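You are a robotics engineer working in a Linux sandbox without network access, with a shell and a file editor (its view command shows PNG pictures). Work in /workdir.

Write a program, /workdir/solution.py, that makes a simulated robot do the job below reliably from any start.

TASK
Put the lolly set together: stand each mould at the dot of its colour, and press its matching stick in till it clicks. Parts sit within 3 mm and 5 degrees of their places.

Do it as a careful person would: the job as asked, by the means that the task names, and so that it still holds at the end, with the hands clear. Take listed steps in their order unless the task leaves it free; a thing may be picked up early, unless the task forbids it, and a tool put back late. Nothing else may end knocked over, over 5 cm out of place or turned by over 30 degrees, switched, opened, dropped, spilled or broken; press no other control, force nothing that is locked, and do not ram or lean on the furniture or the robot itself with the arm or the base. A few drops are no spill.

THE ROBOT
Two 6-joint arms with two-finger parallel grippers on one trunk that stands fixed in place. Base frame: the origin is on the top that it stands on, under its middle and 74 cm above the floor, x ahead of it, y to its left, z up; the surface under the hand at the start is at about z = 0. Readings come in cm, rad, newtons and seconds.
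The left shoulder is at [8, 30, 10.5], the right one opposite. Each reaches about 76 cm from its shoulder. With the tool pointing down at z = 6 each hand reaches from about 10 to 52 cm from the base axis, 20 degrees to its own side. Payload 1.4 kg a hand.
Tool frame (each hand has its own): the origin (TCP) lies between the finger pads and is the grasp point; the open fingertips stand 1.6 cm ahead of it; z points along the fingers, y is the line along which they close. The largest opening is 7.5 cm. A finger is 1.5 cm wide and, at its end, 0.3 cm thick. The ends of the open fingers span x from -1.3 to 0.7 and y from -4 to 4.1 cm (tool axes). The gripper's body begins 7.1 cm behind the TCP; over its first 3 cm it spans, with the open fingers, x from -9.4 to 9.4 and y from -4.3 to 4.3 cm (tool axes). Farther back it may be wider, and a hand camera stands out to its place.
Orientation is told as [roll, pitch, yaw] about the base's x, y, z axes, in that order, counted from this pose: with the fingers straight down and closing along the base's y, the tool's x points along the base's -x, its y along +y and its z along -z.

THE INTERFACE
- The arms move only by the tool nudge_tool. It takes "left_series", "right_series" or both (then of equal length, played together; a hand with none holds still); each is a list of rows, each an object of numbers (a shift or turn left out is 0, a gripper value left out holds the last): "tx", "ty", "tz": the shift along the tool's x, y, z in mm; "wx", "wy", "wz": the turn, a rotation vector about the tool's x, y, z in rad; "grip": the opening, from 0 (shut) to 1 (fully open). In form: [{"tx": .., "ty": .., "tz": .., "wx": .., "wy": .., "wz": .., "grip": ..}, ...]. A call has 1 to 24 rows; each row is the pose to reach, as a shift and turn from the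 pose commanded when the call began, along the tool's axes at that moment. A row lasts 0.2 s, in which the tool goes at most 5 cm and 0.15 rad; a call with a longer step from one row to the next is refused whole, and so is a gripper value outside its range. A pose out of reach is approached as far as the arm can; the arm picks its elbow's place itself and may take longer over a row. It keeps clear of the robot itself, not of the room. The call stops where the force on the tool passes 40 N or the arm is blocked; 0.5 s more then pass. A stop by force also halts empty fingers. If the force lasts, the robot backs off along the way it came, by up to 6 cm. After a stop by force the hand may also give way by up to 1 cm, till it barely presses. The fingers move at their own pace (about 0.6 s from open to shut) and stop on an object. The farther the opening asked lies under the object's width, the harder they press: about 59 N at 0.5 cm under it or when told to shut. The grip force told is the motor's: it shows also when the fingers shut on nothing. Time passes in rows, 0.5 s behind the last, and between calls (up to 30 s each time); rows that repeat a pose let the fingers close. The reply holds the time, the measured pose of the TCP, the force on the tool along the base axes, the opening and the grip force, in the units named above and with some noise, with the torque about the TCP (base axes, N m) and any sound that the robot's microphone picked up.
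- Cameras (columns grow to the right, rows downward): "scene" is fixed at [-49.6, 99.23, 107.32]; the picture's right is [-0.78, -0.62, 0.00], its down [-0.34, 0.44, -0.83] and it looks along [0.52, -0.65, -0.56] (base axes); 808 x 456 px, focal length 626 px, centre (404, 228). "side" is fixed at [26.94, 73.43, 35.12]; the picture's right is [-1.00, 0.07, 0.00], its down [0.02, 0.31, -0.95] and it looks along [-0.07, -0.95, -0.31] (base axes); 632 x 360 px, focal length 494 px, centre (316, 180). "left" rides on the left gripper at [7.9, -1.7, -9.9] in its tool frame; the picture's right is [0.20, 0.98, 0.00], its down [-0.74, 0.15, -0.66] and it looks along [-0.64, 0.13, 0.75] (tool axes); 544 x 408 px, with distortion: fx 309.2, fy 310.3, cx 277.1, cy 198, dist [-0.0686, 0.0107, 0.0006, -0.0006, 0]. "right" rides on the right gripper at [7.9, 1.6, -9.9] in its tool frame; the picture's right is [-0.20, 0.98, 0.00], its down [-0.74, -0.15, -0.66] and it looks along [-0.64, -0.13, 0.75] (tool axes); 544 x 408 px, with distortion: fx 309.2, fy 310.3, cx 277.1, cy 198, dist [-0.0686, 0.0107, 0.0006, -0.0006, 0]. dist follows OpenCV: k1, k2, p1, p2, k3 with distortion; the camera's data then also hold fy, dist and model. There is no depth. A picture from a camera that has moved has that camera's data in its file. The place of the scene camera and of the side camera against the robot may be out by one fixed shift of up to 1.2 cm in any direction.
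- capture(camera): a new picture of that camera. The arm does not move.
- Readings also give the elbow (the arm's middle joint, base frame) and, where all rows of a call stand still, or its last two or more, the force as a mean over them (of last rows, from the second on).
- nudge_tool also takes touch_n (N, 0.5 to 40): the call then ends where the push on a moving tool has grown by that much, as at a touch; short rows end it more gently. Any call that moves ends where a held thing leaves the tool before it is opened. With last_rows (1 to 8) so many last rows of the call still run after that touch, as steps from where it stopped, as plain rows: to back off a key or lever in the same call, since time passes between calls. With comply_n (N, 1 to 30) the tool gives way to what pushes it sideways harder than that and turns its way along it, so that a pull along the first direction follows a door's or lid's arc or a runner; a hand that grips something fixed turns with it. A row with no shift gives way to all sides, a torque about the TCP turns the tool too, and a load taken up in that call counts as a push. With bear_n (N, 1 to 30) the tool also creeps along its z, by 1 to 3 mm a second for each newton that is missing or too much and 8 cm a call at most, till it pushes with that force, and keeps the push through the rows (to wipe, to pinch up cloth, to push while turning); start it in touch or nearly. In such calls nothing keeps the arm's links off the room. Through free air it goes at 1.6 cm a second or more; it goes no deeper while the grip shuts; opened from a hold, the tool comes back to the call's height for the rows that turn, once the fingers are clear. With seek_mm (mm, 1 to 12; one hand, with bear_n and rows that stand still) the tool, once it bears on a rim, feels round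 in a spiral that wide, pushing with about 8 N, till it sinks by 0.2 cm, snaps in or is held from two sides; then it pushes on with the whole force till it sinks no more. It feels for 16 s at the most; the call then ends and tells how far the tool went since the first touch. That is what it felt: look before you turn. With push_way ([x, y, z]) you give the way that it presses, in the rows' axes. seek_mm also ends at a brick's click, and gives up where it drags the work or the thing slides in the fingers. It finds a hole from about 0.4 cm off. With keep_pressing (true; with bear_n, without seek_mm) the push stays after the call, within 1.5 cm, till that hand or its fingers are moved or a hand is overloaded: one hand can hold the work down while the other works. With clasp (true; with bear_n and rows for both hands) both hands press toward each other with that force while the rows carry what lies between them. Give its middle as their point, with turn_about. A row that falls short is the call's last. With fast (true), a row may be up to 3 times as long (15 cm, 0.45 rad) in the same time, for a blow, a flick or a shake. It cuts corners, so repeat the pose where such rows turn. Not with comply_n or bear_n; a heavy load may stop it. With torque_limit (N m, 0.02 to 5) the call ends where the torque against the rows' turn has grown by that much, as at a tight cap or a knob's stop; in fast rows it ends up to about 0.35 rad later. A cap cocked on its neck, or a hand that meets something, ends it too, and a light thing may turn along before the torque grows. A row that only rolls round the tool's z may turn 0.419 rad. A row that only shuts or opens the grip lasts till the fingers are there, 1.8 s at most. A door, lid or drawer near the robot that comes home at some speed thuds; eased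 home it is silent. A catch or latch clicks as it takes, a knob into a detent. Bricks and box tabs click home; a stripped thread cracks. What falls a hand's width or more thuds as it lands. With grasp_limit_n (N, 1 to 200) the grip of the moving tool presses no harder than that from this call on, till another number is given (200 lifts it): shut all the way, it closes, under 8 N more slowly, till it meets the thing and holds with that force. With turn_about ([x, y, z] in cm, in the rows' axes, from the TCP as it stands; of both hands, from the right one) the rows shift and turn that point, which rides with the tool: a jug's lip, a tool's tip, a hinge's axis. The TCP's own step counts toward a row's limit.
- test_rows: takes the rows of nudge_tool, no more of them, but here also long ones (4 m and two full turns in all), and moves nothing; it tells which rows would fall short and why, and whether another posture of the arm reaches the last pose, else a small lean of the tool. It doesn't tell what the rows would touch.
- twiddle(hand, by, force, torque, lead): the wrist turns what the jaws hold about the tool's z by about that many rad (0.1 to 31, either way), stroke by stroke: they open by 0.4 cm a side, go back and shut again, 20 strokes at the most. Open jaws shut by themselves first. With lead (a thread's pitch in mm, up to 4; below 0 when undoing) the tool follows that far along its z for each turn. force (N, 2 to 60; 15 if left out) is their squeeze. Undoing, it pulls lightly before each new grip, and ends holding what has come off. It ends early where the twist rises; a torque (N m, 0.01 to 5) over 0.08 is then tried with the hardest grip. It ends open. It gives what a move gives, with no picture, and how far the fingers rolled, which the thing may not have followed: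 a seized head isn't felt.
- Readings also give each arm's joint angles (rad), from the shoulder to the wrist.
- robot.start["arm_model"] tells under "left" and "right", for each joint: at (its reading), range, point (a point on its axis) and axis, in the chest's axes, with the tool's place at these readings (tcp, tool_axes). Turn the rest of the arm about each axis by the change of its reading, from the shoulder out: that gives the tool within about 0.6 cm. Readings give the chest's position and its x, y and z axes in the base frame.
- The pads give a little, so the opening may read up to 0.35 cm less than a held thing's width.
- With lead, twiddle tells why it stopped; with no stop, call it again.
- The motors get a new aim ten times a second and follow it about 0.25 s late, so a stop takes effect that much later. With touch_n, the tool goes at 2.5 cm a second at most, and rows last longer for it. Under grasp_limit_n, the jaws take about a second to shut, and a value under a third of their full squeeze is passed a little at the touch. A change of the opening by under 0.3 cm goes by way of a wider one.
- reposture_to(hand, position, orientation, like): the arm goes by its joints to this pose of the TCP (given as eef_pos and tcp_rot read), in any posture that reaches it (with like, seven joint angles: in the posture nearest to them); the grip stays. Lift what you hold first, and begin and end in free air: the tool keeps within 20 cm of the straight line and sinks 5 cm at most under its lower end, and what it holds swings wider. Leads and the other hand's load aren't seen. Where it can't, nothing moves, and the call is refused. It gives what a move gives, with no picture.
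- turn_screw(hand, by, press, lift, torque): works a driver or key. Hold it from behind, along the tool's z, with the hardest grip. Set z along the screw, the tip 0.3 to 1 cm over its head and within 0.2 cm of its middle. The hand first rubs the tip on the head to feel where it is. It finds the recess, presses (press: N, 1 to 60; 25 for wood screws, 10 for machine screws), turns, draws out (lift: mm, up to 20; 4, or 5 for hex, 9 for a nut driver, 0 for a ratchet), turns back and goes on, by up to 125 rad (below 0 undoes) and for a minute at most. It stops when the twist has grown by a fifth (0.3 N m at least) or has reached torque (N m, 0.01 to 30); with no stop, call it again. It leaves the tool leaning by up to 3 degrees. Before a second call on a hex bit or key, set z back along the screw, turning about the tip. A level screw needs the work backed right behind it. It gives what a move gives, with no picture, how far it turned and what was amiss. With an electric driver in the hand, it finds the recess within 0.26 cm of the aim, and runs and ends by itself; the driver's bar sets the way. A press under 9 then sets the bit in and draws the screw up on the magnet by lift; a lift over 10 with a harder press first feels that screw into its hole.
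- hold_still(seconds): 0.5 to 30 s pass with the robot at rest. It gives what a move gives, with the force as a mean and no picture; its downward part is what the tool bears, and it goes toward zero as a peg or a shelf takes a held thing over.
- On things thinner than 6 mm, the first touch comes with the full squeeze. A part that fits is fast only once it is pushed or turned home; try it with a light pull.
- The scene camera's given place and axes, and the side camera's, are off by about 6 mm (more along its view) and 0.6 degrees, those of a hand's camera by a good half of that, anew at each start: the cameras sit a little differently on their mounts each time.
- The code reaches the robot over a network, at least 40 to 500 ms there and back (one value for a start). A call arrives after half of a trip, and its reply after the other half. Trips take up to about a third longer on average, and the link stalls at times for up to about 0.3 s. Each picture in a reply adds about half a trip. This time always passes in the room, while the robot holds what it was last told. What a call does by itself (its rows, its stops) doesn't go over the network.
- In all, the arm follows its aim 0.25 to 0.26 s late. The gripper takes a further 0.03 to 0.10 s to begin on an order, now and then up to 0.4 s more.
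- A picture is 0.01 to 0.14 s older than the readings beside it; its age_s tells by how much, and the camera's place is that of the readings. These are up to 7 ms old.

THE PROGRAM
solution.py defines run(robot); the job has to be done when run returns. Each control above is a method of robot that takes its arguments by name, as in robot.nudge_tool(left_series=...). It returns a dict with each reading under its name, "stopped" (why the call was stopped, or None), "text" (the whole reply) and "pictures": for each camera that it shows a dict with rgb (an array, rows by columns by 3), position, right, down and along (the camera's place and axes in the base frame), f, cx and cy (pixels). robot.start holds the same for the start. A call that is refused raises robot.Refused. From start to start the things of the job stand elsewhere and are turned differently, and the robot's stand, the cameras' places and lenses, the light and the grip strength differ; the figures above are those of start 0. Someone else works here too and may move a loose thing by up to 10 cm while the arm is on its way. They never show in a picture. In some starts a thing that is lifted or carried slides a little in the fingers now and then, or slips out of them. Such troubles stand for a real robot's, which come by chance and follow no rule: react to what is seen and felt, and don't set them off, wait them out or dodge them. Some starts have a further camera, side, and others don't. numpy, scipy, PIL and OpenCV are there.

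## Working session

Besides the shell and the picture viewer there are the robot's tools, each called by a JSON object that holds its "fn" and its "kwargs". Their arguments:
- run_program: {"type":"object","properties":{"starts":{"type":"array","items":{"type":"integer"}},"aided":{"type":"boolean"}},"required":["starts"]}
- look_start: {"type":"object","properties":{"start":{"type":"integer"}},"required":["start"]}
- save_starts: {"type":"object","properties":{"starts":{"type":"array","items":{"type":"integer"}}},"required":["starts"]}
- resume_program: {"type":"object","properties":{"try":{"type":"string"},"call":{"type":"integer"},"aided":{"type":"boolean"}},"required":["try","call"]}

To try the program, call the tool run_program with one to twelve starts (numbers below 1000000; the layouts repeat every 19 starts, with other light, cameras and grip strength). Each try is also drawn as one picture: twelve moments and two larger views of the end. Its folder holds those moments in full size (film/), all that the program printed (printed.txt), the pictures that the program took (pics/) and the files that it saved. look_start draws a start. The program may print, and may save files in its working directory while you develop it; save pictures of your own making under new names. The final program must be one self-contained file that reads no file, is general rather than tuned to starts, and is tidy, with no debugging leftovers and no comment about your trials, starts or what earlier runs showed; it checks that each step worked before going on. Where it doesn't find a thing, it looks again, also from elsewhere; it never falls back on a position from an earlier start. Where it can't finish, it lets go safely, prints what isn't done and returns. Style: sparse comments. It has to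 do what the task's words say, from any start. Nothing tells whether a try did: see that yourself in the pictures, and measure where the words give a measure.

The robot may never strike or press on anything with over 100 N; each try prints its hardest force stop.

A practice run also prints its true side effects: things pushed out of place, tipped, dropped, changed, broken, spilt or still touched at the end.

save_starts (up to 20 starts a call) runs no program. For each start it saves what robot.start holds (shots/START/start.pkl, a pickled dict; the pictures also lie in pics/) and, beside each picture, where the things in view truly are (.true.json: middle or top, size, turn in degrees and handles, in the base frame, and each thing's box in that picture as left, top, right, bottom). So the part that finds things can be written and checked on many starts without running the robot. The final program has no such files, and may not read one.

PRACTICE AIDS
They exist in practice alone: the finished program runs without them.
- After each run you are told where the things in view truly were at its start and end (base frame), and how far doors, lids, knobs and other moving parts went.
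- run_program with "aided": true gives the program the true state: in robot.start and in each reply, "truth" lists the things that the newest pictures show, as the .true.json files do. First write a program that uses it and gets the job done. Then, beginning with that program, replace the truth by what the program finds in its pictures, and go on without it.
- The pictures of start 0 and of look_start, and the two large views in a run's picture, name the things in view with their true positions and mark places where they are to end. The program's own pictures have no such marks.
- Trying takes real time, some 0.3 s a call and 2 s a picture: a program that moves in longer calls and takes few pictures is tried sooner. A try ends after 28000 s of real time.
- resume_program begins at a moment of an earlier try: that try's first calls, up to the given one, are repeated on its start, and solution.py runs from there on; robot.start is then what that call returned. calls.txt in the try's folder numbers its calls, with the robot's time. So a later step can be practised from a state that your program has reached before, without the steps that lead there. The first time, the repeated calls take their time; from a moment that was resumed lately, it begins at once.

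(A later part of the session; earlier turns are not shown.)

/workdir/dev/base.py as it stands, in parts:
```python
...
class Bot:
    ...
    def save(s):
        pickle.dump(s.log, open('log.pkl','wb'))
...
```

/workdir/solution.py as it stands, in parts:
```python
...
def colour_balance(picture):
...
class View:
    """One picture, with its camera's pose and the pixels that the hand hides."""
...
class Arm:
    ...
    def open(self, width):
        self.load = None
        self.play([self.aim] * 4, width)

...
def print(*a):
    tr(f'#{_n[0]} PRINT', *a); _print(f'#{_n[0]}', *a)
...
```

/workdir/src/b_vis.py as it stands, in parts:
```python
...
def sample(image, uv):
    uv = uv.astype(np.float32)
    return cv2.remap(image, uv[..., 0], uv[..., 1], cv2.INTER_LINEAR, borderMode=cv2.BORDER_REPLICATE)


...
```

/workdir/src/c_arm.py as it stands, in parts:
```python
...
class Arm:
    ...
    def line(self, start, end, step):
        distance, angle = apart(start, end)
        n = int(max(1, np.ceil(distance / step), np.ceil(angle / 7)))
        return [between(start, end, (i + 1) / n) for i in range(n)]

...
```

```bash
cd /workdir/src; sed -n 300,600p d_job.py; cat z_dev.py; cat build.sh; cat ed.py
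```

```text
            del self.parts[kind, colour]
            raise Setback(f'the {colour} {kind} is not where it was')
        for key, T in list(self.parts.items()):
            if key != (kind, colour) and view.shows(view.project([middle(key[0], T)]), view.hidden)[0]:
                self.see_part(view, *key, near=0.7)
        return apart(before, self.parts[kind, colour])

    def grasp(self, kind, colour):
        def goal(height):
            G = self.parts[kind, colour] @ grip.tool
            away = UP - G[:3, 1] * G[2, 1]
            return arm.leaning(shift(*(height * away / norm(away))) @ G)

        for look in range(4):
            grip = self.plan_grip(kind, colour)
            arm = grip.arm
            distance, angle = apart(arm.pose, goal(7))
            if look and distance < 2 and angle < 15:
                break
            self.travel(arm, goal(7), grip.opening)
            self.watch(arm, kind, colour)
        if abs(arm.width - grip.opening) > 0.3:
            arm.open(grip.opening)
        for height in (3.5, 0, 0):
            arm.reach_to(goal(height))
            distance, angle = self.watch(arm, kind, colour)
            if distance > 1.5 or angle > 15:
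                raise Setback(f'the {colour} {kind} has moved')
            if apart(arm.pose, goal(0))[0] < 0.3:
                break
        arm.take(kind, colour, self.parts.pop((kind, colour)), grip.girth)
        return arm

    def lift(self, arm):
        kind, _, held = arm.load
        start, T = arm.pose, arm.pose @ held
        upright = from_top(inv(held))
        for rise in (2, 4, 6.5):
            way = T[:3, 2] if upright else UP
            arm.nudge(arm.leaning(shift(*(rise * way)) @ start, T[:3, 3] - 0.8 * UP))
        self.see_load(arm, arm.look(), T[2, 3] if upright and kind == 'stick' else -9, True)

    def lay_down(self, arm):
        """Puts the load on the free table between the arms, where the left hand can take it."""
        kind, colour, held = arm.load
        relief, points, options = Relief(self.obstacles(), 3, 0), arm.points(), []
        for (rank, spot), yaw, lean in product(enumerate(SPARE_SPOTS), range(-180, 180, 15), (0, 15, 30)):
            G = tool([*spot, 0], yaw, lean)
            G[2, 3] = -apply(G, points)[:, 2].min()
            T = G @ held
            turn = abs((heading(T[:3, 2]) + 240) % 360 - 180)
            if relief.clearance(apply(G, points)) > -0.1:
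                options.append((middle(kind, T)[2] + turn / 60 + 0.3 * rank, G))
        goal = next((G for _, G in sorted(options, key=lambda option: option[0]) if arm.reaches(G)), None)
        if goal is None:
            raise Setback(f'there is no room to put the {colour} {kind} down')
        self.travel(arm, arm.leaning(shift(z=4) @ goal))
        arm.reach_to(shift(z=0.1) @ goal)
        self.let_go(arm, 7.5)

    def let_go(self, arm, opening):
        kind, colour, held = arm.load
        self.note(kind, colour, arm.pose @ held)
        arm.open(opening)
        arm.move(arm.leaning(shift(z=4.5) @ arm.pose), step=1.5)

    def meeting(self):
        """The pose of the left hand's load at which the right hand can take it from the top."""
        left, right = self.arms
        kind, colour, held = left.load
        quarter = min(range(4), key=lambda k: (rz(90 * k) @ held[2, :3])[1])
        relief = Relief(self.obstacles(), 2.0, 0)
        for tip in (55, 45, 65, 35, 75):
            T = pose(rx(tip) @ rz(90 * quarter), MEETING_POINT)
            if (T @ TOP_GRIP[kind])[:3, 0] @ [1, 0, 1] > 0:
                T, held, quarter = T @ HALF_TURN, held @ HALF_TURN, quarter + 2
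            points = np.vstack([apply(T @ inv(held), left.points()), apply(T @ TOP_GRIP[kind], hand_points(5))])
            T = shift(z=max(0, 1.5 - relief.clearance(points))) @ T
            if left.reaches(T @ inv(held)) and all(right.reaches(T @ TOP_GRIP[kind] @ shift(z=z)) for z in (0, -5)):
                left.load = kind, colour, held
                return T
        raise Setback(f'the {colour} {kind} cannot be handed over')

    def hand_over(self):
        left, right = self.arms
        self.travel(left, self.meeting() @ inv(left.load[2]))
        T = self.see_load(left, left.look())
        kind, colour, held = left.load
        hand = placed(inv(held), hand_solids(left.width))
        self.travel(right, right.leaning(T @ TOP_GRIP[kind] @ shift(z=-9)), 4.8, alone=False)
        for back in (4.5, 0, 0):
            view = right.look()
            hidden = view.hiding(placed(T, hand))
            blobs = view.blobs(colour, view.hidden, 100)
            if back and blobs:
                blob = min(blobs, key=lambda b: norm(centroid(b) - view.project(middle(kind, T))))
                T, _ = centred(view, kind, T, blob, hidden)
            for _ in range(2):
                T, share = fit_part(view, kind, colour, T, [1, 1, 1, 6, 6, 6], view.hiding(placed(T, hand)))
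            if share < 0.5:
                raise Setback(f'the {colour} {kind} is not seen for the handover')
            right.reach_to(T @ TOP_GRIP[kind] @ shift(z=-back))
        right.take(kind, colour, T, girth(kind, TOP_GRIP[kind]))
        left.open(7.5)
        left.move(left.pose @ shift(2, 0, -6))
        self.see_load(right, right.look(), fresh=True)
        self.park(left)

    def fetch(self, kind, colour):
        """Gets a part into the right hand, held from the top."""
        for _ in range(6):
            holder = next((arm for arm in self.arms if arm.load), None)
            if holder is self.right and from_top(inv(holder.load[2])):
                return
            if holder is self.left and leaves_top_free(kind, inv(holder.load[2])):
                self.hand_over()
            elif holder:
                self.lay_down(holder)
            else:
                if (kind, colour) not in self.parts:
                    self.search(kind, colour)
                arm = self.grasp(kind, colour)
                if not self.entered(arm):
                    self.lift(arm)
        raise Setback(f'the {colour} {kind} cannot be fetched')

    # ---- fitting

    def offset(self):
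        """The pose of the right hand's load in its seat's frame."""
        _, colour, held = self.right.load
        return inv(self.either_way(self.right, self.seat(colour), inv(held))) @ self.right.pose @ held

    def entered(self, arm):
        """Whether the arm holds a stick whose blade is in its mould."""
        if arm is not self.right or arm.load[0] != 'stick':
            return False
        off = self.offset()
        return norm(off[:2, 3]) < 2 and -1 < off[2, 3] < 3 and tilt(off[:3, 2]) < 25

    def over_seat(self, height):
        """The right tool's pose that holds its load so high over the seat."""
        kind, colour, held = self.right.load
        seat = self.either_way(self.right, self.seat(colour), inv(held))
        mouth = PLATE_Z - SEAT_Z if kind == 'mould' else 0
        pivot = apply(seat, [0, 0, max(mouth, height - LENGTH[kind])])
        return self.right.leaning(seat @ shift(z=height) @ inv(held), pivot)

    def measure(self, needed=True):
        view, before = self.right.look(), self.seat(self.right.load[1])
        if not self.see_stand(self.right, view) and needed:
            raise Setback('the stand is not seen')
        if apart(before, self.seat(self.right.load[1]))[0] > 2:
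            raise Setback('the stand has moved')
        self.see_load(self.right, view, self.stand[2, 3] + PLATE_Z + 0.2)
        return self.offset()

    def step_to(self, height, firm=1.0):
        self.right.nudge(self.over_seat(height), firm)
        return self.measure()

    def line_up(self, high, low, point, within, firm=1.0):
        """Creeps down between two heights till a point of the load is over its place."""
        for height in np.linspace(high, low, 6):
            off = self.step_to(height, firm)
            if (abs(apply(off, [0, 0, point])[:2]) < within).all() and abs(heading(off[:3, 0])) < 1.5:
                break

    def approach(self, height):
        self.see_load(self.right, self.view_slot(self.right.load[1]))
        self.travel(self.right, self.over_seat(height))
        self.measure(needed=False)

    def stand_mould(self):
        self.approach(8.5)
        for _ in range(3):
            self.step_to(7.2)
            self.line_up(6.5, 6.0, -8.8, [0.13, 0.08])
            if self.step_to(4.2)[2, 3] > 5.0:
                continue
            for height in (2.5, 1.2, 0.4, -0.4):
                off = self.step_to(height)
            if off[2, 3] < 0.4:
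                return self.let_go(self.right, 4.2)
        raise Setback('the mould does not go in')

    def press_stick(self):
        arm = self.right
        arm.clicked = False
        if not self.entered(arm):
            self.approach(7.7)
            self.line_up(6.9, 6.3, -5.75, [0.4, 0.3])
            for height in (4.5, 3.2, 2.0):
                self.step_to(height, 2)
            self.line_up(1.4, 0.9, -0.7, [0.12, 0.08], 2)
        for depth in (0.3, -0.3, -0.8, -1.3, -1.8, -2.3):
            if not arm.clicked:
                self.step_to(depth, 2.5)
        arm.move(arm.pose)
        self.let_go(arm, 3.0)
        return arm.clicked

    def in_seat(self, view, kind, colour):
        seat = self.seat(colour)
        floor = seat[2, 3] - (0.65 if kind == 'stick' else SEAT_Z - PLATE_Z - 0.3)
        T, share = fit_part(view, kind, colour, seat, [0.04, 0.1, 0.5, 2, 2, 3], view.hidden, floor)
        distance, angle = apart(seat, T)
        return share > 0.45 and distance < 0.35 and angle < 5

    def fit(self, kind, colour):
        """Brings a part to its seat, going on from wherever a setback has left it."""
        key, presses = (kind, colour), 0
        for attempt in range(8):
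            try:
                if attempt % 3 == 2:
                    self.empty_hands()
                self.fetch(kind, colour)
                if kind == 'mould':
                    self.stand_mould()
                    clicked = True
                else:
                    clicked, presses = self.press_stick(), presses + 1
                if self.in_seat(self.view_slot(colour), kind, colour) and (clicked or presses > 2):
                    del self.parts[key]
                    self.fitted.add(key)
                    return
                raise Setback(f'the {colour} {kind} is not home')
            except (Setback, self.robot.Refused) as setback:
                print('Trying again:', setback)
                self.regroup(key)
        self.empty_hands()

    def regroup(self, key):
        """Brings both hands up into free air after a setback."""
        self.setbacks += 1
        for arm in self.arms[::-1]:
            if arm.dropped_at is not None:
                self.last_seen[key], arm.dropped_at = arm.dropped_at, None
            with suppress(Setback, self.robot.Refused):
                if not arm.load:
                    arm.move(arm.leaning(arm.pose @ shift(z=-4)), step=1.5)
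                for _ in range(3):
                    if arm.pose[2, 3] < (18 if arm.load else 14):
                        arm.move(arm.leaning(shift(z=3.5) @ arm.pose), step=1.5)
                if not arm.load:
                    arm.open(7.5)

    def empty_hands(self):
        for arm in self.arms:
            if arm.load:
                with suppress(Setback, self.robot.Refused):
                    self.lay_down(arm)

    def run(self):
        self.survey()
        order = sorted(COLOURS, key=lambda colour: -self.seat(colour)[1, 3])
        for _, kind, colour in product(range(2), SHAPES, order):
            ready = kind == 'mould' or ('mould', colour) in self.fitted
            if ready and (kind, colour) not in self.fitted and not any(arm.load for arm in self.arms):
                self.fit(kind, colour)


def run(robot):
    job = Job(robot)
    try:
        job.run()
    except (Setback, robot.Refused) as setback:
        print('Stopped:', setback)
    for arm in job.arms:
        with suppress(Setback, robot.Refused):
            job.park(arm)
    undone = [f'{colour} {kind}' for kind, colour in product(SHAPES, COLOURS) if (kind, colour) not in job.fitted]
    print('Not in place: ' + ', '.join(undone) if undone else 'The lolly set is together.')


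# ======== dev hooks
import os, traceback, time
np.set_printoptions(precision=2, suppress=True, linewidth=200)
_moves = []; _f = None; _n = [0]; _truth = {}
def tr(*a):
    _f.write(' '.join(str(x) for x in a) + '\n'); _f.flush()
def pv(T): return f'{T[:3,3]} {np.degrees(rotvec(T))}'
class Spy:
    def __init__(s, r): s.r = r; s.start = r.start; s.Refused = r.Refused
    def __getattr__(s, name):
        def call(**k):
            r = getattr(s.r, name)(**k); _n[0] += 1
            for t in r.get('truth', []) or []: _truth[t['name']] = t
            if name != 'capture':
                ex = [l for l in r['text'].split('\n') if l and not l.startswith(('left_', 'right_', 'time', 'chest')) and 'joints allow' not in l]
                if ex or r['stopped']: tr(f'  #{_n[0]} TEXT', r['stopped'], ex)
            return r
        return call
def wrap(owner, name, after):
    old = getattr(owner, name) if not isinstance(owner, dict) else owner[name]
    def new(*a, **k):
        r = old(*a, **k); after(r, *a, **k); return r
    if isinstance(owner, dict): owner[name] = new
    else: setattr(owner, name, new)
def announce(owner, name):
    old = getattr(owner, name)
    def new(s, *a, **k):
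        tr(f'#{_n[0]} t={s.left.readings["time"]} == {name}', [x.side if isinstance(x, Arm) else x for x in a if isinstance(x, (str, Arm))]); return old(s, *a, **k)
    setattr(owner, name, new)
def _played(r, s, aims, grip=None, **k):
    R = s.read(); A = aims[-1]; _moves.append((s.side, A, R, s.readings[s.side + '_joint angles'], s.readings[s.side + '_wrist_force'], s.readings[s.side + '_torque'], len(aims), _n[0]))
    tr(f'  #{_n[0]} {s.side[0]} n={len(aims)} at {R[:3,3]} off {R[:3,3]-A[:3,3]} {np.degrees(rotvec(R[:3,:3]@A[:3,:3].T))} F {np.array(s.readings[s.side+"_wrist_force"])} w {s.width}', k or '')
wrap(Arm, 'play', _played)
_views = []
def _looked(v, s): v.n = _n[0]; v.side = s.side; v.gains = s.gains; v.hid0 = np.packbits(v.hidden); v.marks = []; _flush(); _views.append(v)
wrap(Arm, 'look', _looked)
def _flush(keep=3):
    while len(_views) > keep:
        v = _views.pop(0); S = 2
        a = cv2.resize(np.clip(v.image[..., ::-1], 0, 255).astype(np.uint8), None, fx=S, fy=S, interpolation=cv2.INTER_CUBIC)
        for uv, col in v.marks:
            for u in (uv + .5) * S - .5:
                if abs(u).max() < 5000: cv2.circle(a, (int(round(u[0])), int(round(u[1]))), 1, col, -1)
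        os.makedirs('ov', exist_ok=True); cv2.imwrite(f'ov/{v.n:03d}.jpg', a, [1, 88])
def mark(v, P, col):
    if hasattr(v, 'marks'): v.marks.append((v.project(P), col))
def mark_part(v, kind, T, col=(255, 255, 0)): mark(v, apply(T, v.outline(SHAPES[kind], T)[0]), col)
_last = {}
wrap(globals(), 'fit_part', lambda r, v, kind, *a, **k: _last.update(part=r, view=v, kind=kind))
_vlog = []; _depth = [0]
def vlog(name):
    old = globals()[name]
    def new(v, *a, **k):
        _depth[0] += 1; T = v.T.copy()
        try: r = old(v, *a, **k)
        finally: _depth[0] -= 1
        if not _depth[0] and hasattr(v, 'n'):
            import zlib
            pk = lambda x: ('mask', zlib.compress(np.packbits(x).tobytes())) if isinstance(x, np.ndarray) and x.dtype == bool and x.ndim == 2 else x
            _vlog.append((name, v.n, v.side, v.gains, T, pk(v.hidden), [pk(x) for x in a], k, r, dict(_truth)))
        return r
    globals()[name] = new
for _name in (): vlog(_name)
wrap(globals(), 'fit_stand', lambda r, *a, **k: _last.setdefault('stands', []).append(round(float(r[1]), 2)))
def _found(r, v, kind, colour, *a, **k):
    if r[0] is None: return tr(f'  #{_n[0]} find {colour} {kind}: none')
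    mark_part(v, kind, r[0]); T = r[0]; t = _truth.get(f'{colour} lolly {kind}')
    tr(f'  #{_n[0]} find {colour} {kind} {r[1]:.2f} mid {middle(kind,T)} zaxis {T[:3,2]} xhead {heading(T[:3,0]):.1f}', (t['centre'], t['yaw']) if t else '')
wrap(globals(), 'find_part', _found)
wrap(globals(), 'track_part', _found)
def _stand(r, s, arm, v):
    t = _truth.get('lolly stand')
    if r:
        mark(v, apply(s.stand, np.vstack([PLATE[0]] + [HOLE[0] + [0, y, 0] for y in SLOT_YS])), (255, 0, 255))
        tr(f'  #{_n[0]} stand {_last.pop("stands", None)} {s.stand[:3,3]} {heading(s.stand[:3,0]):.1f} bend {np.degrees(rotvec(arm.bend))}', (t['centre'], t['yaw'] + 90) if t else '')
    else: tr(f'  #{_n[0]} stand NOT SEEN', _last.pop('stands', None))
wrap(Job, 'see_stand', _stand)
def _load(T, s, arm, v, *a, **k):
    mark_part(v, arm.load[0], T); tr(f'  #{_n[0]} load {_last["part"][1]:.2f} tool in part {inv(arm.load[2])[:3,3]} lean {np.degrees(np.arccos(abs(arm.load[2][2,2]))):.1f}')
wrap(Job, 'see_load', _load)
wrap(Job, 'measure', lambda r, s, *a, **k: tr(f'  #{_n[0]} MEASURE {pv(r)} tip {apply(r, [0, 0, -LENGTH[s.right.load[0]]])}'))
wrap(Arm, 'calibrate', lambda r, s, p: s.calibrated or tr('NOT CALIBRATED', s.side))
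wrap(Job, 'plan_grip', lambda g, s, kind, colour: tr(f'  #{_n[0]} PLAN {g.arm.side} at {g.tool[:3,3]} z {g.tool[:3,2]} y {g.tool[:3,1]} open {g.opening:.1f}'))
def _seated(r, s, v, kind, colour):
    T, share = _last['part']; mark_part(v, kind, T); tr(f'  #{_n[0]} SEATED {r} {kind} {share:.2f} {pv(inv(s.seat(colour)) @ T)}')
wrap(Job, 'in_seat', _seated)
def _solved(r, sights, kind, colour):
    for v, _, _ in sights: mark_part(v, kind, r[0], (255, 255, 255))
    tr('  SOLVE', [v.n for v, _, _ in sights]); _found(r, sights[-1][0], kind, colour)
wrap(globals(), 'solve_part', _solved)
for _name in ('survey', 'grasp', 'hand_over', 'stand_mould', 'press_stick', 'let_go', 'fit', 'search', 'study', 'regroup', 'lay_down', 'find_stand', 'park'): announce(Job, _name)
_print = print
def print(*a):
    tr(f'#{_n[0]} PRINT', *a); _print(f'#{_n[0]}', *a)
_run = run
def run(robot):
    global _f
    _f = open('trace.txt', 'w'); t0 = time.process_time()
    for t in robot.start.get('truth', []): _truth[t['name']] = t
    try: _run(Spy(robot))
    except Exception:
        tr(traceback.format_exc()); print(traceback.format_exc().split('\n')[-2])
    import pickle; pickle.dump((_moves, {k: v for k, v in robot.start.items() if k != 'pictures'}), open('moves.pkl', 'wb'))
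    pickle.dump(_vlog, open('vlog.pkl', 'wb'))
    _flush(0); print('calls', _n[0], 'cpu', round(time.process_time() - t0))
#!/bin/sh
cd /workdir/src
cat a_geo.py b_vis.py c_arm.py d_job.py > ../solution.py
[ "$1" = final ] || cat z_dev.py >> ../solution.py
python -c "import sys; sys.path.insert(0,'/workdir'); import solution"
def sub(f, *pairs):
    s=open(f).read()
    for a,b in zip(pairs[::2],pairs[1::2]):
        assert s.count(a)==1, (s.count(a), a)
        s=s.replace(a,b)
    open(f,'w').write(s)
def between(f, start, end, new):
    s=open(f).read(); i=s.index(start); j=s.index(end,i+1) if end else len(s)
    open(f,'w').write(s[:i]+new+s[j:])
```

```bash
cd /workdir; ls runs | tail -20; ls runs/013_start14 | head; grep -n "handover\|hand_over\|PRINT" runs/013_start14/trace.txt | head -40; ls runs/013_start14/pics | sed -n 85,135p | tr '\n' ' '; ls dev
```

```text
011_start10
011_start11
011_start12
011_start3
011_start6
011_start7
011_start9
012_start12
012_start13
012_start6
013_start14
013_start15
013_start16
013_start17
013_start18
013_start20
013_start21
013_start22
013_start23
013_start24
calls.txt
film
film.png
moves.pkl
ov
pics
printed.txt
solution.py
trace.txt
vlog.pkl
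44:#28 t=57.1 == hand_over []
132:#86 t=143.2 == hand_over []
138:#91 PRINT Trying again: the yellow mould is not seen for the handover
144:#95 t=164.1 == hand_over []
150:#100 PRINT Trying again: the yellow mould is not seen for the handover
186:#126 t=220.2 == hand_over []
190:#130 PRINT Trying again: the yellow mould is not seen for the handover
196:#134 t=236.6 == hand_over []
202:#139 PRINT Trying again: the yellow mould is not seen for the handover
208:#143 t=256.4 == hand_over []
283:#194 t=334.8 == hand_over []
365:#250 t=420.3 == hand_over []
588:#379 PRINT Trying again: the yellow stick is not home
640:#411 PRINT Trying again: the yellow stick is not home
846:#528 PRINT The lolly set is together.
847:#528 PRINT calls 528 cpu 51
158_right.json 158_right.png 166_left.json 166_left.png 168_right.json 168_right.png 176_left.json 176_left.png 178_right.json 178_right.png 181_right.json 181_right.png 185_right.json 185_right.png 189_right.json 189_right.png 193_right.json 193_right.png 195_right.json 195_right.png 197_right.json 197_right.png 199_right.json 199_right.png 201_right.json 201_right.png 203_right.json 203_right.png 205_right.json 205_right.png 207_right.json 207_right.png 210_right.json 210_right.png 214_right.json 214_right.png 216_left.json 216_left.png 219_left.json 219_left.png 223_left.json 223_left.png 228_left.json 228_left.png 231_left.json 231_left.png 234_right.json 234_right.png 238_right.json 238_right.png 241_right.json base.py
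core.py
e1.py
e2.py
e3.py
e4.py
e5.py
fing.py
fing2.py
kg.py
m1.py
mg.py
mock.py
mont.py
ov.py
prof.py
sg.py
stats.py
vis.py
```

```bash
cd /workdir; sed -n 128,215p runs/013_start14/trace.txt | cut -c1-220; cat dev/ov.py; cat dev/stats.py
```

```text
  #83 l n=3 at [29.93 23.4   4.25] off [-0.25  0.12 -0.45] [0.49 0.51 0.17] F [-1.  -0.1 -1.3] w 4.31 
  #84 l n=4 at [30.29 23.22  6.88] off [-0.23  0.07 -0.43] [0.56 0.78 0.09] F [ 0.2 -0.5 -1.3] w 4.31 
  #85 l n=4 at [30.39 23.23  9.35] off [-0.11  0.03 -0.44] [0.63 1.06 0.02] F [ 0.3  0.1 -1.2] w 4.31 
  #86 load 1.00 tool in part [ 0.02  0.87 -6.58] lean 76.0
#86 t=143.2 == hand_over []
#86 t=143.2 == park ['right']
  #87 r n=15 at [ 22.34 -33.89  18.12] off [0.34 0.11 0.12] [ 0.3  -0.14 -0.17] F [ 1.2 -0.6  1.4] w 4.18 
  #88 l n=13 at [24.24  4.92 13.77] off [ 0.22  0.03 -0.17] [0.79 0.1  0.12] F [ 1.7 -0.3  1. ] w 4.31 
  #89 load 0.98 tool in part [ 0.02  0.87 -6.58] lean 76.0
  #90 r n=21 at [22.9  -8.28 21.63] off [ 0.2  -0.19  0.06] [-0.42 -0.15 -0.12] F [1.7 0.1 0.7] w 4.78 
#91 PRINT Trying again: the yellow mould is not seen for the handover
#91 t=156.8 == regroup []
  #92 r n=4 at [ 22.2  -11.5   23.58] off [-0.    0.02 -0.29] [-0.68  0.5  -0.29] F [-0.5  1.4 -1. ] w 4.78 
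  #93 r n=4 at [ 22.21 -11.51  23.66] off [ 0.01  0.01 -0.21] [-0.48  0.3  -0.33] F [ 0.9  0.6 -0.5] w 7.49 
  #94 l n=4 at [24.19  4.99 16.79] off [-0.02  0.06 -0.45] [ 0.12 -0.08  0.09] F [-1.5  1.  -2.1] w 4.31 
  #95 l n=4 at [24.17  5.17 20.11] off [-0.02  0.18 -0.18] [0.06 0.08 0.14] F [-0.7  0.9 -0.8] w 4.31 
#95 t=164.1 == hand_over []
#95 t=164.1 == park ['right']
  #96 r n=19 at [ 21.94 -33.92  17.92] off [-0.06  0.08 -0.08] [ 0.2   0.13 -0.17] F [-0.3  1.7 -0.9] w 7.49 
  #97 l n=6 at [24.16  4.94 13.71] off [ 0.14  0.05 -0.23] [0.79 0.26 0.18] F [ 1.2 -1.9  0.7] w 4.31 
  #98 load 0.98 tool in part [ 0.02  0.87 -6.58] lean 76.0
  #99 r n=21 at [22.79 -8.24 21.55] off [ 0.13 -0.17  0.04] [-0.52 -0.17  0.04] F [2.1 0.7 1. ] w 4.77 
#100 PRINT Trying again: the yellow mould is not seen for the handover
#100 t=176.4 == regroup []
  #101 r n=4 at [ 22.07 -11.49  23.32] off [-0.04 -0.01 -0.48] [-0.54  0.71 -0.16] F [-0.4  0.7 -1.1] w 4.77 
  #102 r n=4 at [ 22.05 -11.48  23.38] off [-0.06 -0.   -0.42] [-0.44  0.58 -0.27] F [0.1 0.7 0.2] w 7.49 
  #103 l n=4 at [24.09  5.06 16.65] off [-0.04  0.1  -0.53] [0.17 0.23 0.03] F [-0.6  1.  -2.5] w 4.31 
  #104 l n=3 at [24.07  5.12 19.91] off [-0.02  0.06 -0.24] [0.11 0.08 0.03] F [-1.4  0.9 -1.9] w 4.31 
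#104 t=183.6 == lay_down ['left']
#104 t=183.6 == park ['right']
  #105 r n=19 at [ 22.   -33.92  17.9 ] off [-0.    0.08 -0.1 ] [ 0.1  -0.09 -0.19] F [-1.6  0.7 -1.5] w 7.49 
  #106 l n=14 at [19.07 -0.13  6.54] off [ 0.07 -0.13  0.49] [-0.65  0.07 -0.09] F [ 0.2 -0.2  1.1] w 4.31 
  #107 l n=4 at [19.03 -0.11  2.52] off [ 0.03 -0.11  0.37] [-0.55  0.13 -0.09] F [0.5 0.1 0.4] w 4.31 
  #108 l n=2 at [18.99 -0.14  2.44] off [ 0.02 -0.25  0.65] [-0.95  0.22 -0.27] F [ 0.9 -0.2  4.9] w 4.31 
  #109 l n=2 at [19.   -0.14  2.43] off [ 0.02 -0.39  0.93] [-1.34  0.31 -0.28] F [ 0.6 -1.   7.5] w 4.31 
  #110 l n=2 at [18.99 -0.14  2.42] off [ 0.01 -0.53  1.17] [-1.68  0.3  -0.26] F [0.5 0.2 6.9] w 4.31 
#110 t=197.5 == let_go ['left']
  #111 l n=4 at [18.98 -0.06  2.49] off [ 0.   -0.45  1.24] [-1.65  0.58 -0.2 ] F [-0.4  0.6 -0.8] w 7.48 
  #112 l n=5 at [19.03  0.23  6.49] off [ 0.05  0.29 -0.5 ] [0.63 0.17 0.04] F [-1.3  1.2 -0.8] w 7.48 
#112 t=201.6 == grasp ['mould', 'yellow']
  #112 PLAN left at [ 0.    0.85 -6.58] z [ 0.   -0.97  0.24] y [ 1. -0.  0.] open 7.4
  #113 l n=4 at [19.11 -0.04  8.89] off [ 0.1   0.09 -0.51] [0.69 0.27 0.11] F [-0.3  0.5 -1.5] w 7.48 
  #114 find yellow mould 0.97 mid [19.97 -1.95  1.7 ] zaxis [ 0.5  -0.86 -0.  ] xhead 30.2 ([20.3, -1.5, 1.2], -58.0)
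  #114 find green mould 0.93 mid [30.04  8.17  1.95] zaxis [-0.03 -1.    0.03] xhead -2.0 ([30.0, 9.0, 2.0], -91.0)
  #114 PLAN left at [ 0.    0.69 -6.6 ] z [ 0.   -0.97  0.26] y [ 1. -0. -0.] open 7.4
  #115 l n=4 at [19.04 -0.13  6.38] off [ 0.1  -0.12  0.48] [-0.18 -0.52 -0.01] F [0.7 0.2 0.3] w 7.48 
  #116 l n=2 at [18.93 -0.02  5.92] off [ 0.09 -0.14  0.51] [-0.29 -0.36 -0.  ] F [ 0.4 -0.4  1.5] w 7.48 
  #117 find yellow mould 0.96 mid [20.04 -1.9   1.67] zaxis [ 0.51 -0.86 -0.  ] xhead 30.3 ([20.3, -1.5, 1.2], -58.0)
  #117 find green mould 0.95 mid [30.23  8.18  1.85] zaxis [-0.04 -1.    0.04] xhead -2.1 ([30.0, 9.0, 2.0], -91.0)
  #118 l n=4 at [18.96 -0.07  2.6 ] off [ 0.02 -0.08  0.23] [-0.08 -0.32 -0.05] F [-1.5  2.   0.8] w 7.48 
  #119 l n=2 at [18.98 -0.07  2.6 ] off [ 0.05 -0.16  0.46] [-0.21 -0.54 -0.02] F [-0.3 -0.1  1. ] w 7.48 
  #120 l n=2 at [18.95 -0.01  2.34] off [ 0.06 -0.18  0.43] [-0.33 -0.23  0.07] F [ 0.1 -0.6  0.9] w 7.48 
  #121 find yellow mould 0.91 mid [20.15 -1.91  1.6 ] zaxis [ 0.51 -0.86  0.  ] xhead 30.6 ([20.3, -1.5, 1.2], -58.0)
  #122 l n=5 at [18.95 -0.01  2.33] off [ 0.06 -0.18  0.42] [-0.38 -0.14  0.04] F [ 0.1 -0.1  1.4] w 4.32 
  #123 l n=3 at [18.74  0.47  3.25] off [-0.15  0.3  -0.66] [1.08 0.54 0.08] F [ 0.3 -0.2 -1.1] w 4.32 
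  #124 l n=5 at [19.04 -0.14  6.4 ] off [-0.06  0.17 -0.59] [1.21 0.55 0.09] F [-0.6 -0.6 -1.4] w 4.32 
  #125 l n=4 at [18.97 -0.01  8.69] off [-0.04  0.17 -0.73] [ 1.21  0.55 -0.02] F [ 0.  -1.5 -1.1] w 4.32 
  #126 load 1.00 tool in part [-0.01  0.85 -6.74] lean 76.1
#126 t=220.2 == hand_over []
  #127 l n=11 at [23.88  5.03 13.61] off [-0.11  0.02 -0.23] [0.75 0.41 0.48] F [ 0.1 -1.7  0.8] w 4.32 
  #128 load 0.98 tool in part [-0.01  0.85 -6.74] lean 76.1
  #129 r n=21 at [22.67 -8.17 21.42] off [ 0.18 -0.06 -0.1 ] [-0.47 -0.21 -0.09] F [ 1.2 -0.3  0.9] w 4.77 
#130 PRINT Trying again: the yellow mould is not seen for the handover
#130 t=229.4 == regroup []
  #131 r n=4 at [ 22.11 -11.35  23.24] off [ 0.1   0.06 -0.43] [-0.16  0.6  -0.13] F [-2.7  2.1 -2. ] w 4.77 
  #132 r n=4 at [ 22.04 -11.31  23.34] off [ 0.03  0.1  -0.33] [-0.28  0.5  -0.03] F [ 0.8  0.8 -0.7] w 7.48 
  #133 l n=4 at [23.8   5.2  16.55] off [-0.09  0.14 -0.54] [ 0.39  0.36 -0.33] F [-0.6 -0.3 -2.1] w 4.32 
  #134 l n=3 at [23.66  5.38 19.81] off [-0.14  0.18 -0.24] [0.17 0.08 0.14] F [-1.1  0.2 -1.9] w 4.32 
#134 t=236.6 == hand_over []
#134 t=236.6 == park ['right']
  #135 r n=19 at [ 21.88 -33.92  17.89] off [-0.12  0.08 -0.11] [ 0.15 -0.07 -0.01] F [-0.1  0.8 -1.8] w 7.48 
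  #136 l n=7 at [23.96  5.   13.77] off [-0.03 -0.01 -0.07] [0.76 0.41 0.08] F [ 0.8 -0.3  0.6] w 4.32 
  #137 load 0.99 tool in part [-0.01  0.85 -6.74] lean 76.1
  #138 r n=21 at [22.63 -8.23 21.68] off [ 0.15 -0.1  -0.  ] [-0.47 -0.21 -0.09] F [ 0.8 -0.7  0.5] w 4.79 
#139 PRINT Trying again: the yellow mould is not seen for the handover
#139 t=249.1 == regroup []
  #140 r n=4 at [ 22.01 -11.39  23.52] off [ 0.07  0.08 -0.41] [-0.15  0.6  -0.19] F [-0.2  1.3 -2. ] w 4.79 
  #141 r n=4 at [ 21.94 -11.4   23.72] off [-0.    0.07 -0.21] [-0.26  0.61 -0.25] F [-0.8  0.4 -0.6] w 7.48 
  #142 l n=4 at [23.8   5.06 16.76] off [-0.14  0.03 -0.47] [ 0.17  0.27 -0.24] F [-0.2  0.1 -1.3] w 4.32 
  #143 l n=4 at [23.71  5.16 20.15] off [-0.09  0.1  -0.11] [-0.06 -0.12 -0.04] F [-0.8  1.5 -1.3] w 4.32 
#143 t=256.4 == hand_over []
#143 t=256.4 == park ['right']
  #144 r n=19 at [ 21.92 -33.88  17.84] off [-0.08  0.12 -0.16] [ 0.46 -0.08  0.13] F [-0.4  1.2 -0.4] w 7.48 
  #145 l n=6 at [24.01  5.04 13.69] off [ 0.02  0.03 -0.15] [0.92 0.56 0.2 ] F [ 1.4 -1.5  1.5] w 4.32 
  #146 load 0.98 tool in part [-0.01  0.85 -6.74] lean 76.1
  #147 r n=21 at [22.66 -8.22 21.6 ] off [ 0.08 -0.11  0.03] [-0.49 -0.1  -0.2 ] F [ 0.5 -0.3  1.9] w 4.79 
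  #149 r n=5 at [23.22 -4.24 19.53] off [-0.16 -0.03  0.33] [ 0.26 -0.8   0.27] F [-0.2 -1.1  2. ] w 4.79 
  #150 r n=2 at [23.45 -4.15 19.16] off [-0.09  0.02  0.28] [ 0.17 -0.57  0.25] F [ 0.2 -1.4  0.6] w 4.79 
import sys,cv2,numpy as np,glob
# ov.py run cols scale [x,y,w,h] n...
run=glob.glob(f'/workdir/runs/{sys.argv[1]}*')[0]; cols=int(sys.argv[2]); sc=float(sys.argv[3]); rest=sys.argv[4:]
box=None
if ',' in rest[0]: box=[2*int(x) for x in rest[0].split(',')]; rest=rest[1:]
ims=[]
for n in rest:
    a=cv2.imread(f'{run}/ov/{int(n):03d}.jpg')
    if box: a=a[box[1]:box[1]+box[3],box[0]:box[0]+box[2]]
    a=cv2.resize(a,None,fx=sc/2,fy=sc/2,interpolation=cv2.INTER_AREA if sc<2 else cv2.INTER_CUBIC)
    cv2.putText(a,n,(4,14),0,.5,(0,0,0),3);cv2.putText(a,n,(4,14),0,.5,(255,255,255),1); ims.append(a)
h=max(a.shape[0] for a in ims); w=max(a.shape[1] for a in ims)
M=np.zeros(((len(ims)+cols-1)//cols*h,cols*w,3),np.uint8)
for i,a in enumerate(ims): M[i//cols*h:i//cols*h+a.shape[0], i%cols*w:i%cols*w+a.shape[1]]=a
cv2.imwrite('/workdir/v/a.png',M)
import sys,glob,re,numpy as np
for r in sorted(glob.glob(f'/workdir/runs/{sys.argv[1]}*')):
    try: L=open(r+'/trace.txt').read().split('\n')
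    except OSError: continue
    cur='';load=[];stand=[];seat=[];F=[];find=[];hand=[];started=False
    for l in L:
        m=re.search(r"== fit \['(\w+)', '(\w+)'",l)
        if m: cur=m[2][0]+m[1][0]; started=True
        n=l.split()[0] if l.split() else ''
        if m:=re.search(r' load ([\d.]+)',l): load.append((float(m[1]),cur+n))
        if m:=re.search(r' handfit ([\d.]+)',l): hand.append((float(m[1]),cur+n))
        if m:=re.search(r' stand (?:NOT SEEN )?\[([^\]]*)\]',l): stand.append((max(map(float,m[1].split(','))) if m[1] else 0,cur+n))
        if m:=re.search(r'SEATED \w+ \w+ ([\d.]+) \[([^\]]*)\]',l): seat.append((float(m[1]),round(float(np.linalg.norm(list(map(float,m[2].split())))),2),cur+n))
        if m:=re.search(r' F \[([^\]]*)\]',l): F.append((round(float(np.linalg.norm(list(map(float,m[1].split()))))),cur+n))
        if (m:=re.search(r' find (\w)\w+ (\w)\w+ ([\d.]+)',l)) and m[1]+m[2]==cur: find.append((float(m[3]),cur+n))
    f=lambda x:' '.join(str(v) for t in x for v in t)
    print(r.split('_')[-1],'| load',f(sorted(load)[:1]),'| stand',f(sorted(stand)[:2]),'| find',f(sorted(find)[:2]),'| hand',f(sorted(hand)[:1]),'| seat',f(sorted(seat)[:1]),'/',f(sorted(seat,key=lambda s:-s[1])[:1]),'| F',f(sorted(F)[-1:]))
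```

```bash
cd /workdir; cat > dev/masks.py <<'E'
import sys, json, numpy as np, cv2
sys.path.insert(0,'/workdir')
import solution as S
from PIL import Image
def load(p):
    d=json.load(open(p.replace('.png','.json'))); d['rgb']=np.array(Image.open(p).convert('RGB')); return d
run=sys.argv[1]; side=sys.argv[2]
import glob
first=sorted(glob.glob(f'runs/{run}/pics/*_{side}.png'))[0]
g=S.colour_balance(load(first)); print(first,g)
out=[]
for n in sys.argv[3:]:
    d=load(f'runs/{run}/pics/{int(n):03d}_{side}.png'); v=S.View(d,g)
    a=np.clip(v.image,0,255).astype(np.uint8); m=np.zeros_like(a)
    for c,col in dict(red=(255,0,0),yellow=(255,255,0),green=(0,255,0),blue=(0,0,255)).items(): m[v.masks[c]]=col
    out.append(np.hstack([d['rgb'],m]))
Image.fromarray(np.vstack(out)).save('v/a.png')
E
python dev/masks.py 013_start14 right 91 100 130; ls runs/013_start14/pics | head -30 | tr '\n' ' '
```

```text
runs/013_start14/pics/000_right.png [0.98 1.   1.02]
000_left.json 000_left.png 000_right.json 000_right.png 000_scene.json 000_scene.png 000_side.json 000_side.png 005_left.json 005_left.png 007_left.json 007_left.png 013_right.json 013_right.png 016_right.json 016_right.png 018_right.json 018_right.png 021_left.json 021_left.png 024_left.json 024_left.png 029_left.json 029_left.png 035_left.json 035_left.png 038_left.json 038_left.png 042_right.json 042_right.png Traceback (most recent call last):
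  File "/workdir/dev/masks.py", line 13, in <module>
    d=load(f'runs/{run}/pics/{int(n):03d}_{side}.png'); v=S.View(d,g)
  File "/workdir/dev/masks.py", line 6, in load
    d=json.load(open(p.replace('.png','.json'))); d['rgb']=np.array(Image.open(p).convert('RGB')); return d
                ~~~~^^^^^^^^^^^^^^^^^^^^^^^^^^^
FileNotFoundError: [Errno 2] No such file or directory: 'runs/013_start14/pics/091_right.json'
```

```bash
cd /workdir; cat > dev/masks.py <<'E'
import sys, json, numpy as np, cv2, glob, os
sys.path.insert(0,'/workdir')
import solution as S
from PIL import Image
def load(p):
    d=json.load(open(p.replace('.png','.json'))); d['rgb']=np.array(Image.open(p).convert('RGB')); return d
def picmap(run):
    ov=sorted(int(os.path.basename(f)[:-4]) for f in glob.glob(f'/workdir/runs/{run}/ov/*.jpg'))
    pics=sorted((f for f in glob.glob(f'/workdir/runs/{run}/pics/*.png') if not os.path.basename(f).startswith('000')), key=lambda f:int(os.path.basename(f).split('_')[0]))
    assert len(ov)==len(pics),(len(ov),len(pics))
    return dict(zip(ov,pics))
def view(run,n):
    p=picmap(run)[int(n)]; side=p.split('_')[-1][:-4]
    g=S.colour_balance(load(f'/workdir/runs/{run}/pics/000_{side}.png')); d=load(p)
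    return d,S.View(d,g)
if __name__=='__main__':
    run=sys.argv[1]; out=[]
    for n in sys.argv[2:]:
        d,v=view(run,n); m=np.zeros_like(d['rgb'])
        for c,col in dict(red=(255,0,0),yellow=(255,255,0),green=(0,255,0),blue=(0,0,255)).items(): m[v.masks[c]]=col
        out.append(np.hstack([d['rgb'],m]))
    Image.fromarray(np.vstack(out)).save('/workdir/v/a.png')
E
python dev/masks.py 013_start14 91 148
```

```text
(no output)
```

View /workdir/v/a.png

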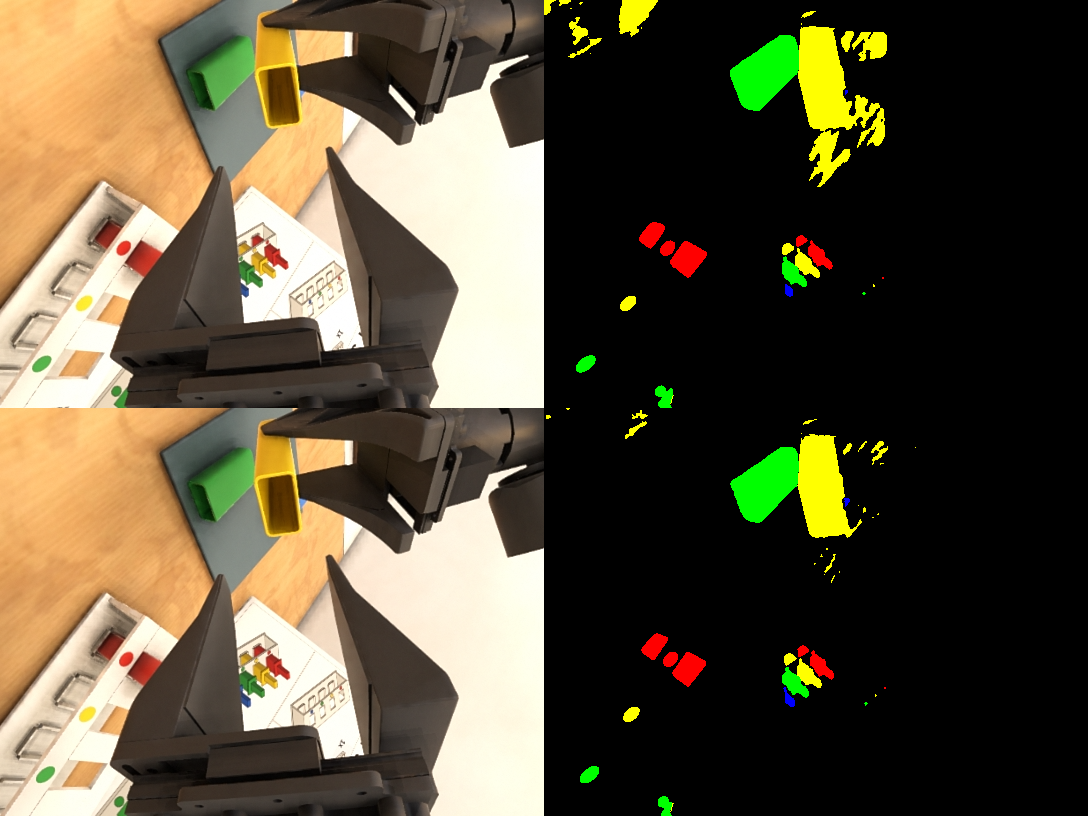

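```bash
cd /workdir; cat > dev/yel.py <<'E'
import sys; sys.path.insert(0,'/workdir/dev')
from masks import *
import random
random.seed(1)
# scatter of yellow-mask pixels: hue vs sat, for red-clipped and unclipped
H=np.zeros((2,200,280),np.float32)
for run in sorted(os.listdir('/workdir/runs')):
    if not run.startswith(('013','011')): continue
    try: pm=picmap(run)
    except AssertionError: continue
    g={s:S.colour_balance(load(f'/workdir/runs/{run}/pics/000_{s}.png')) for s in('left','right')}
    for n in random.sample(list(pm),12):
        p=pm[n]; side=p.split('_')[-1][:-4]; d=load(p); v=S.View(d,g[side])
        hue,sat,val=cv2.split(cv2.cvtColor(v.smooth/255,cv2.COLOR_RGB2HSV))
        clip=cv2.GaussianBlur(d['rgb'][...,0],(0,0),0.7)>=246
        k=(hue>0)&(hue<70)&(sat*val>0.07)
        for c in (0,1):
            kk=k&(clip==c)
            np.add.at(H[c],(np.clip((199-sat[kk]*199).astype(int),0,199),(hue[kk]*4).astype(int)),1)
ims=[]
for c in (0,1):
    a=np.log1p(H[c]); a=cv2.applyColorMap((255*a/np.log1p(H.max())).astype(np.uint8),cv2.COLORMAP_TURBO); a=cv2.resize(a,None,fx=2.2,fy=2.5,interpolation=cv2.INTER_NEAREST)
    for h in range(10,70,10): cv2.line(a,(int(h*8.8),0),(int(h*8.8),500),(255,255,255),1); cv2.putText(a,str(h),(int(h*8.8)+2,495),0,.4,(255,255,255))
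    for s in (.2,.4,.6,.8): y=int(500-s*500); cv2.line(a,(0,y),(620,y),(255,255,255),1); cv2.putText(a,str(s),(2,y-2),0,.4,(255,255,255))
    ims.append(a)
cv2.imwrite('/workdir/v/a.png',np.hstack(ims))
E
python dev/yel.py
```

```text
(no output)
```

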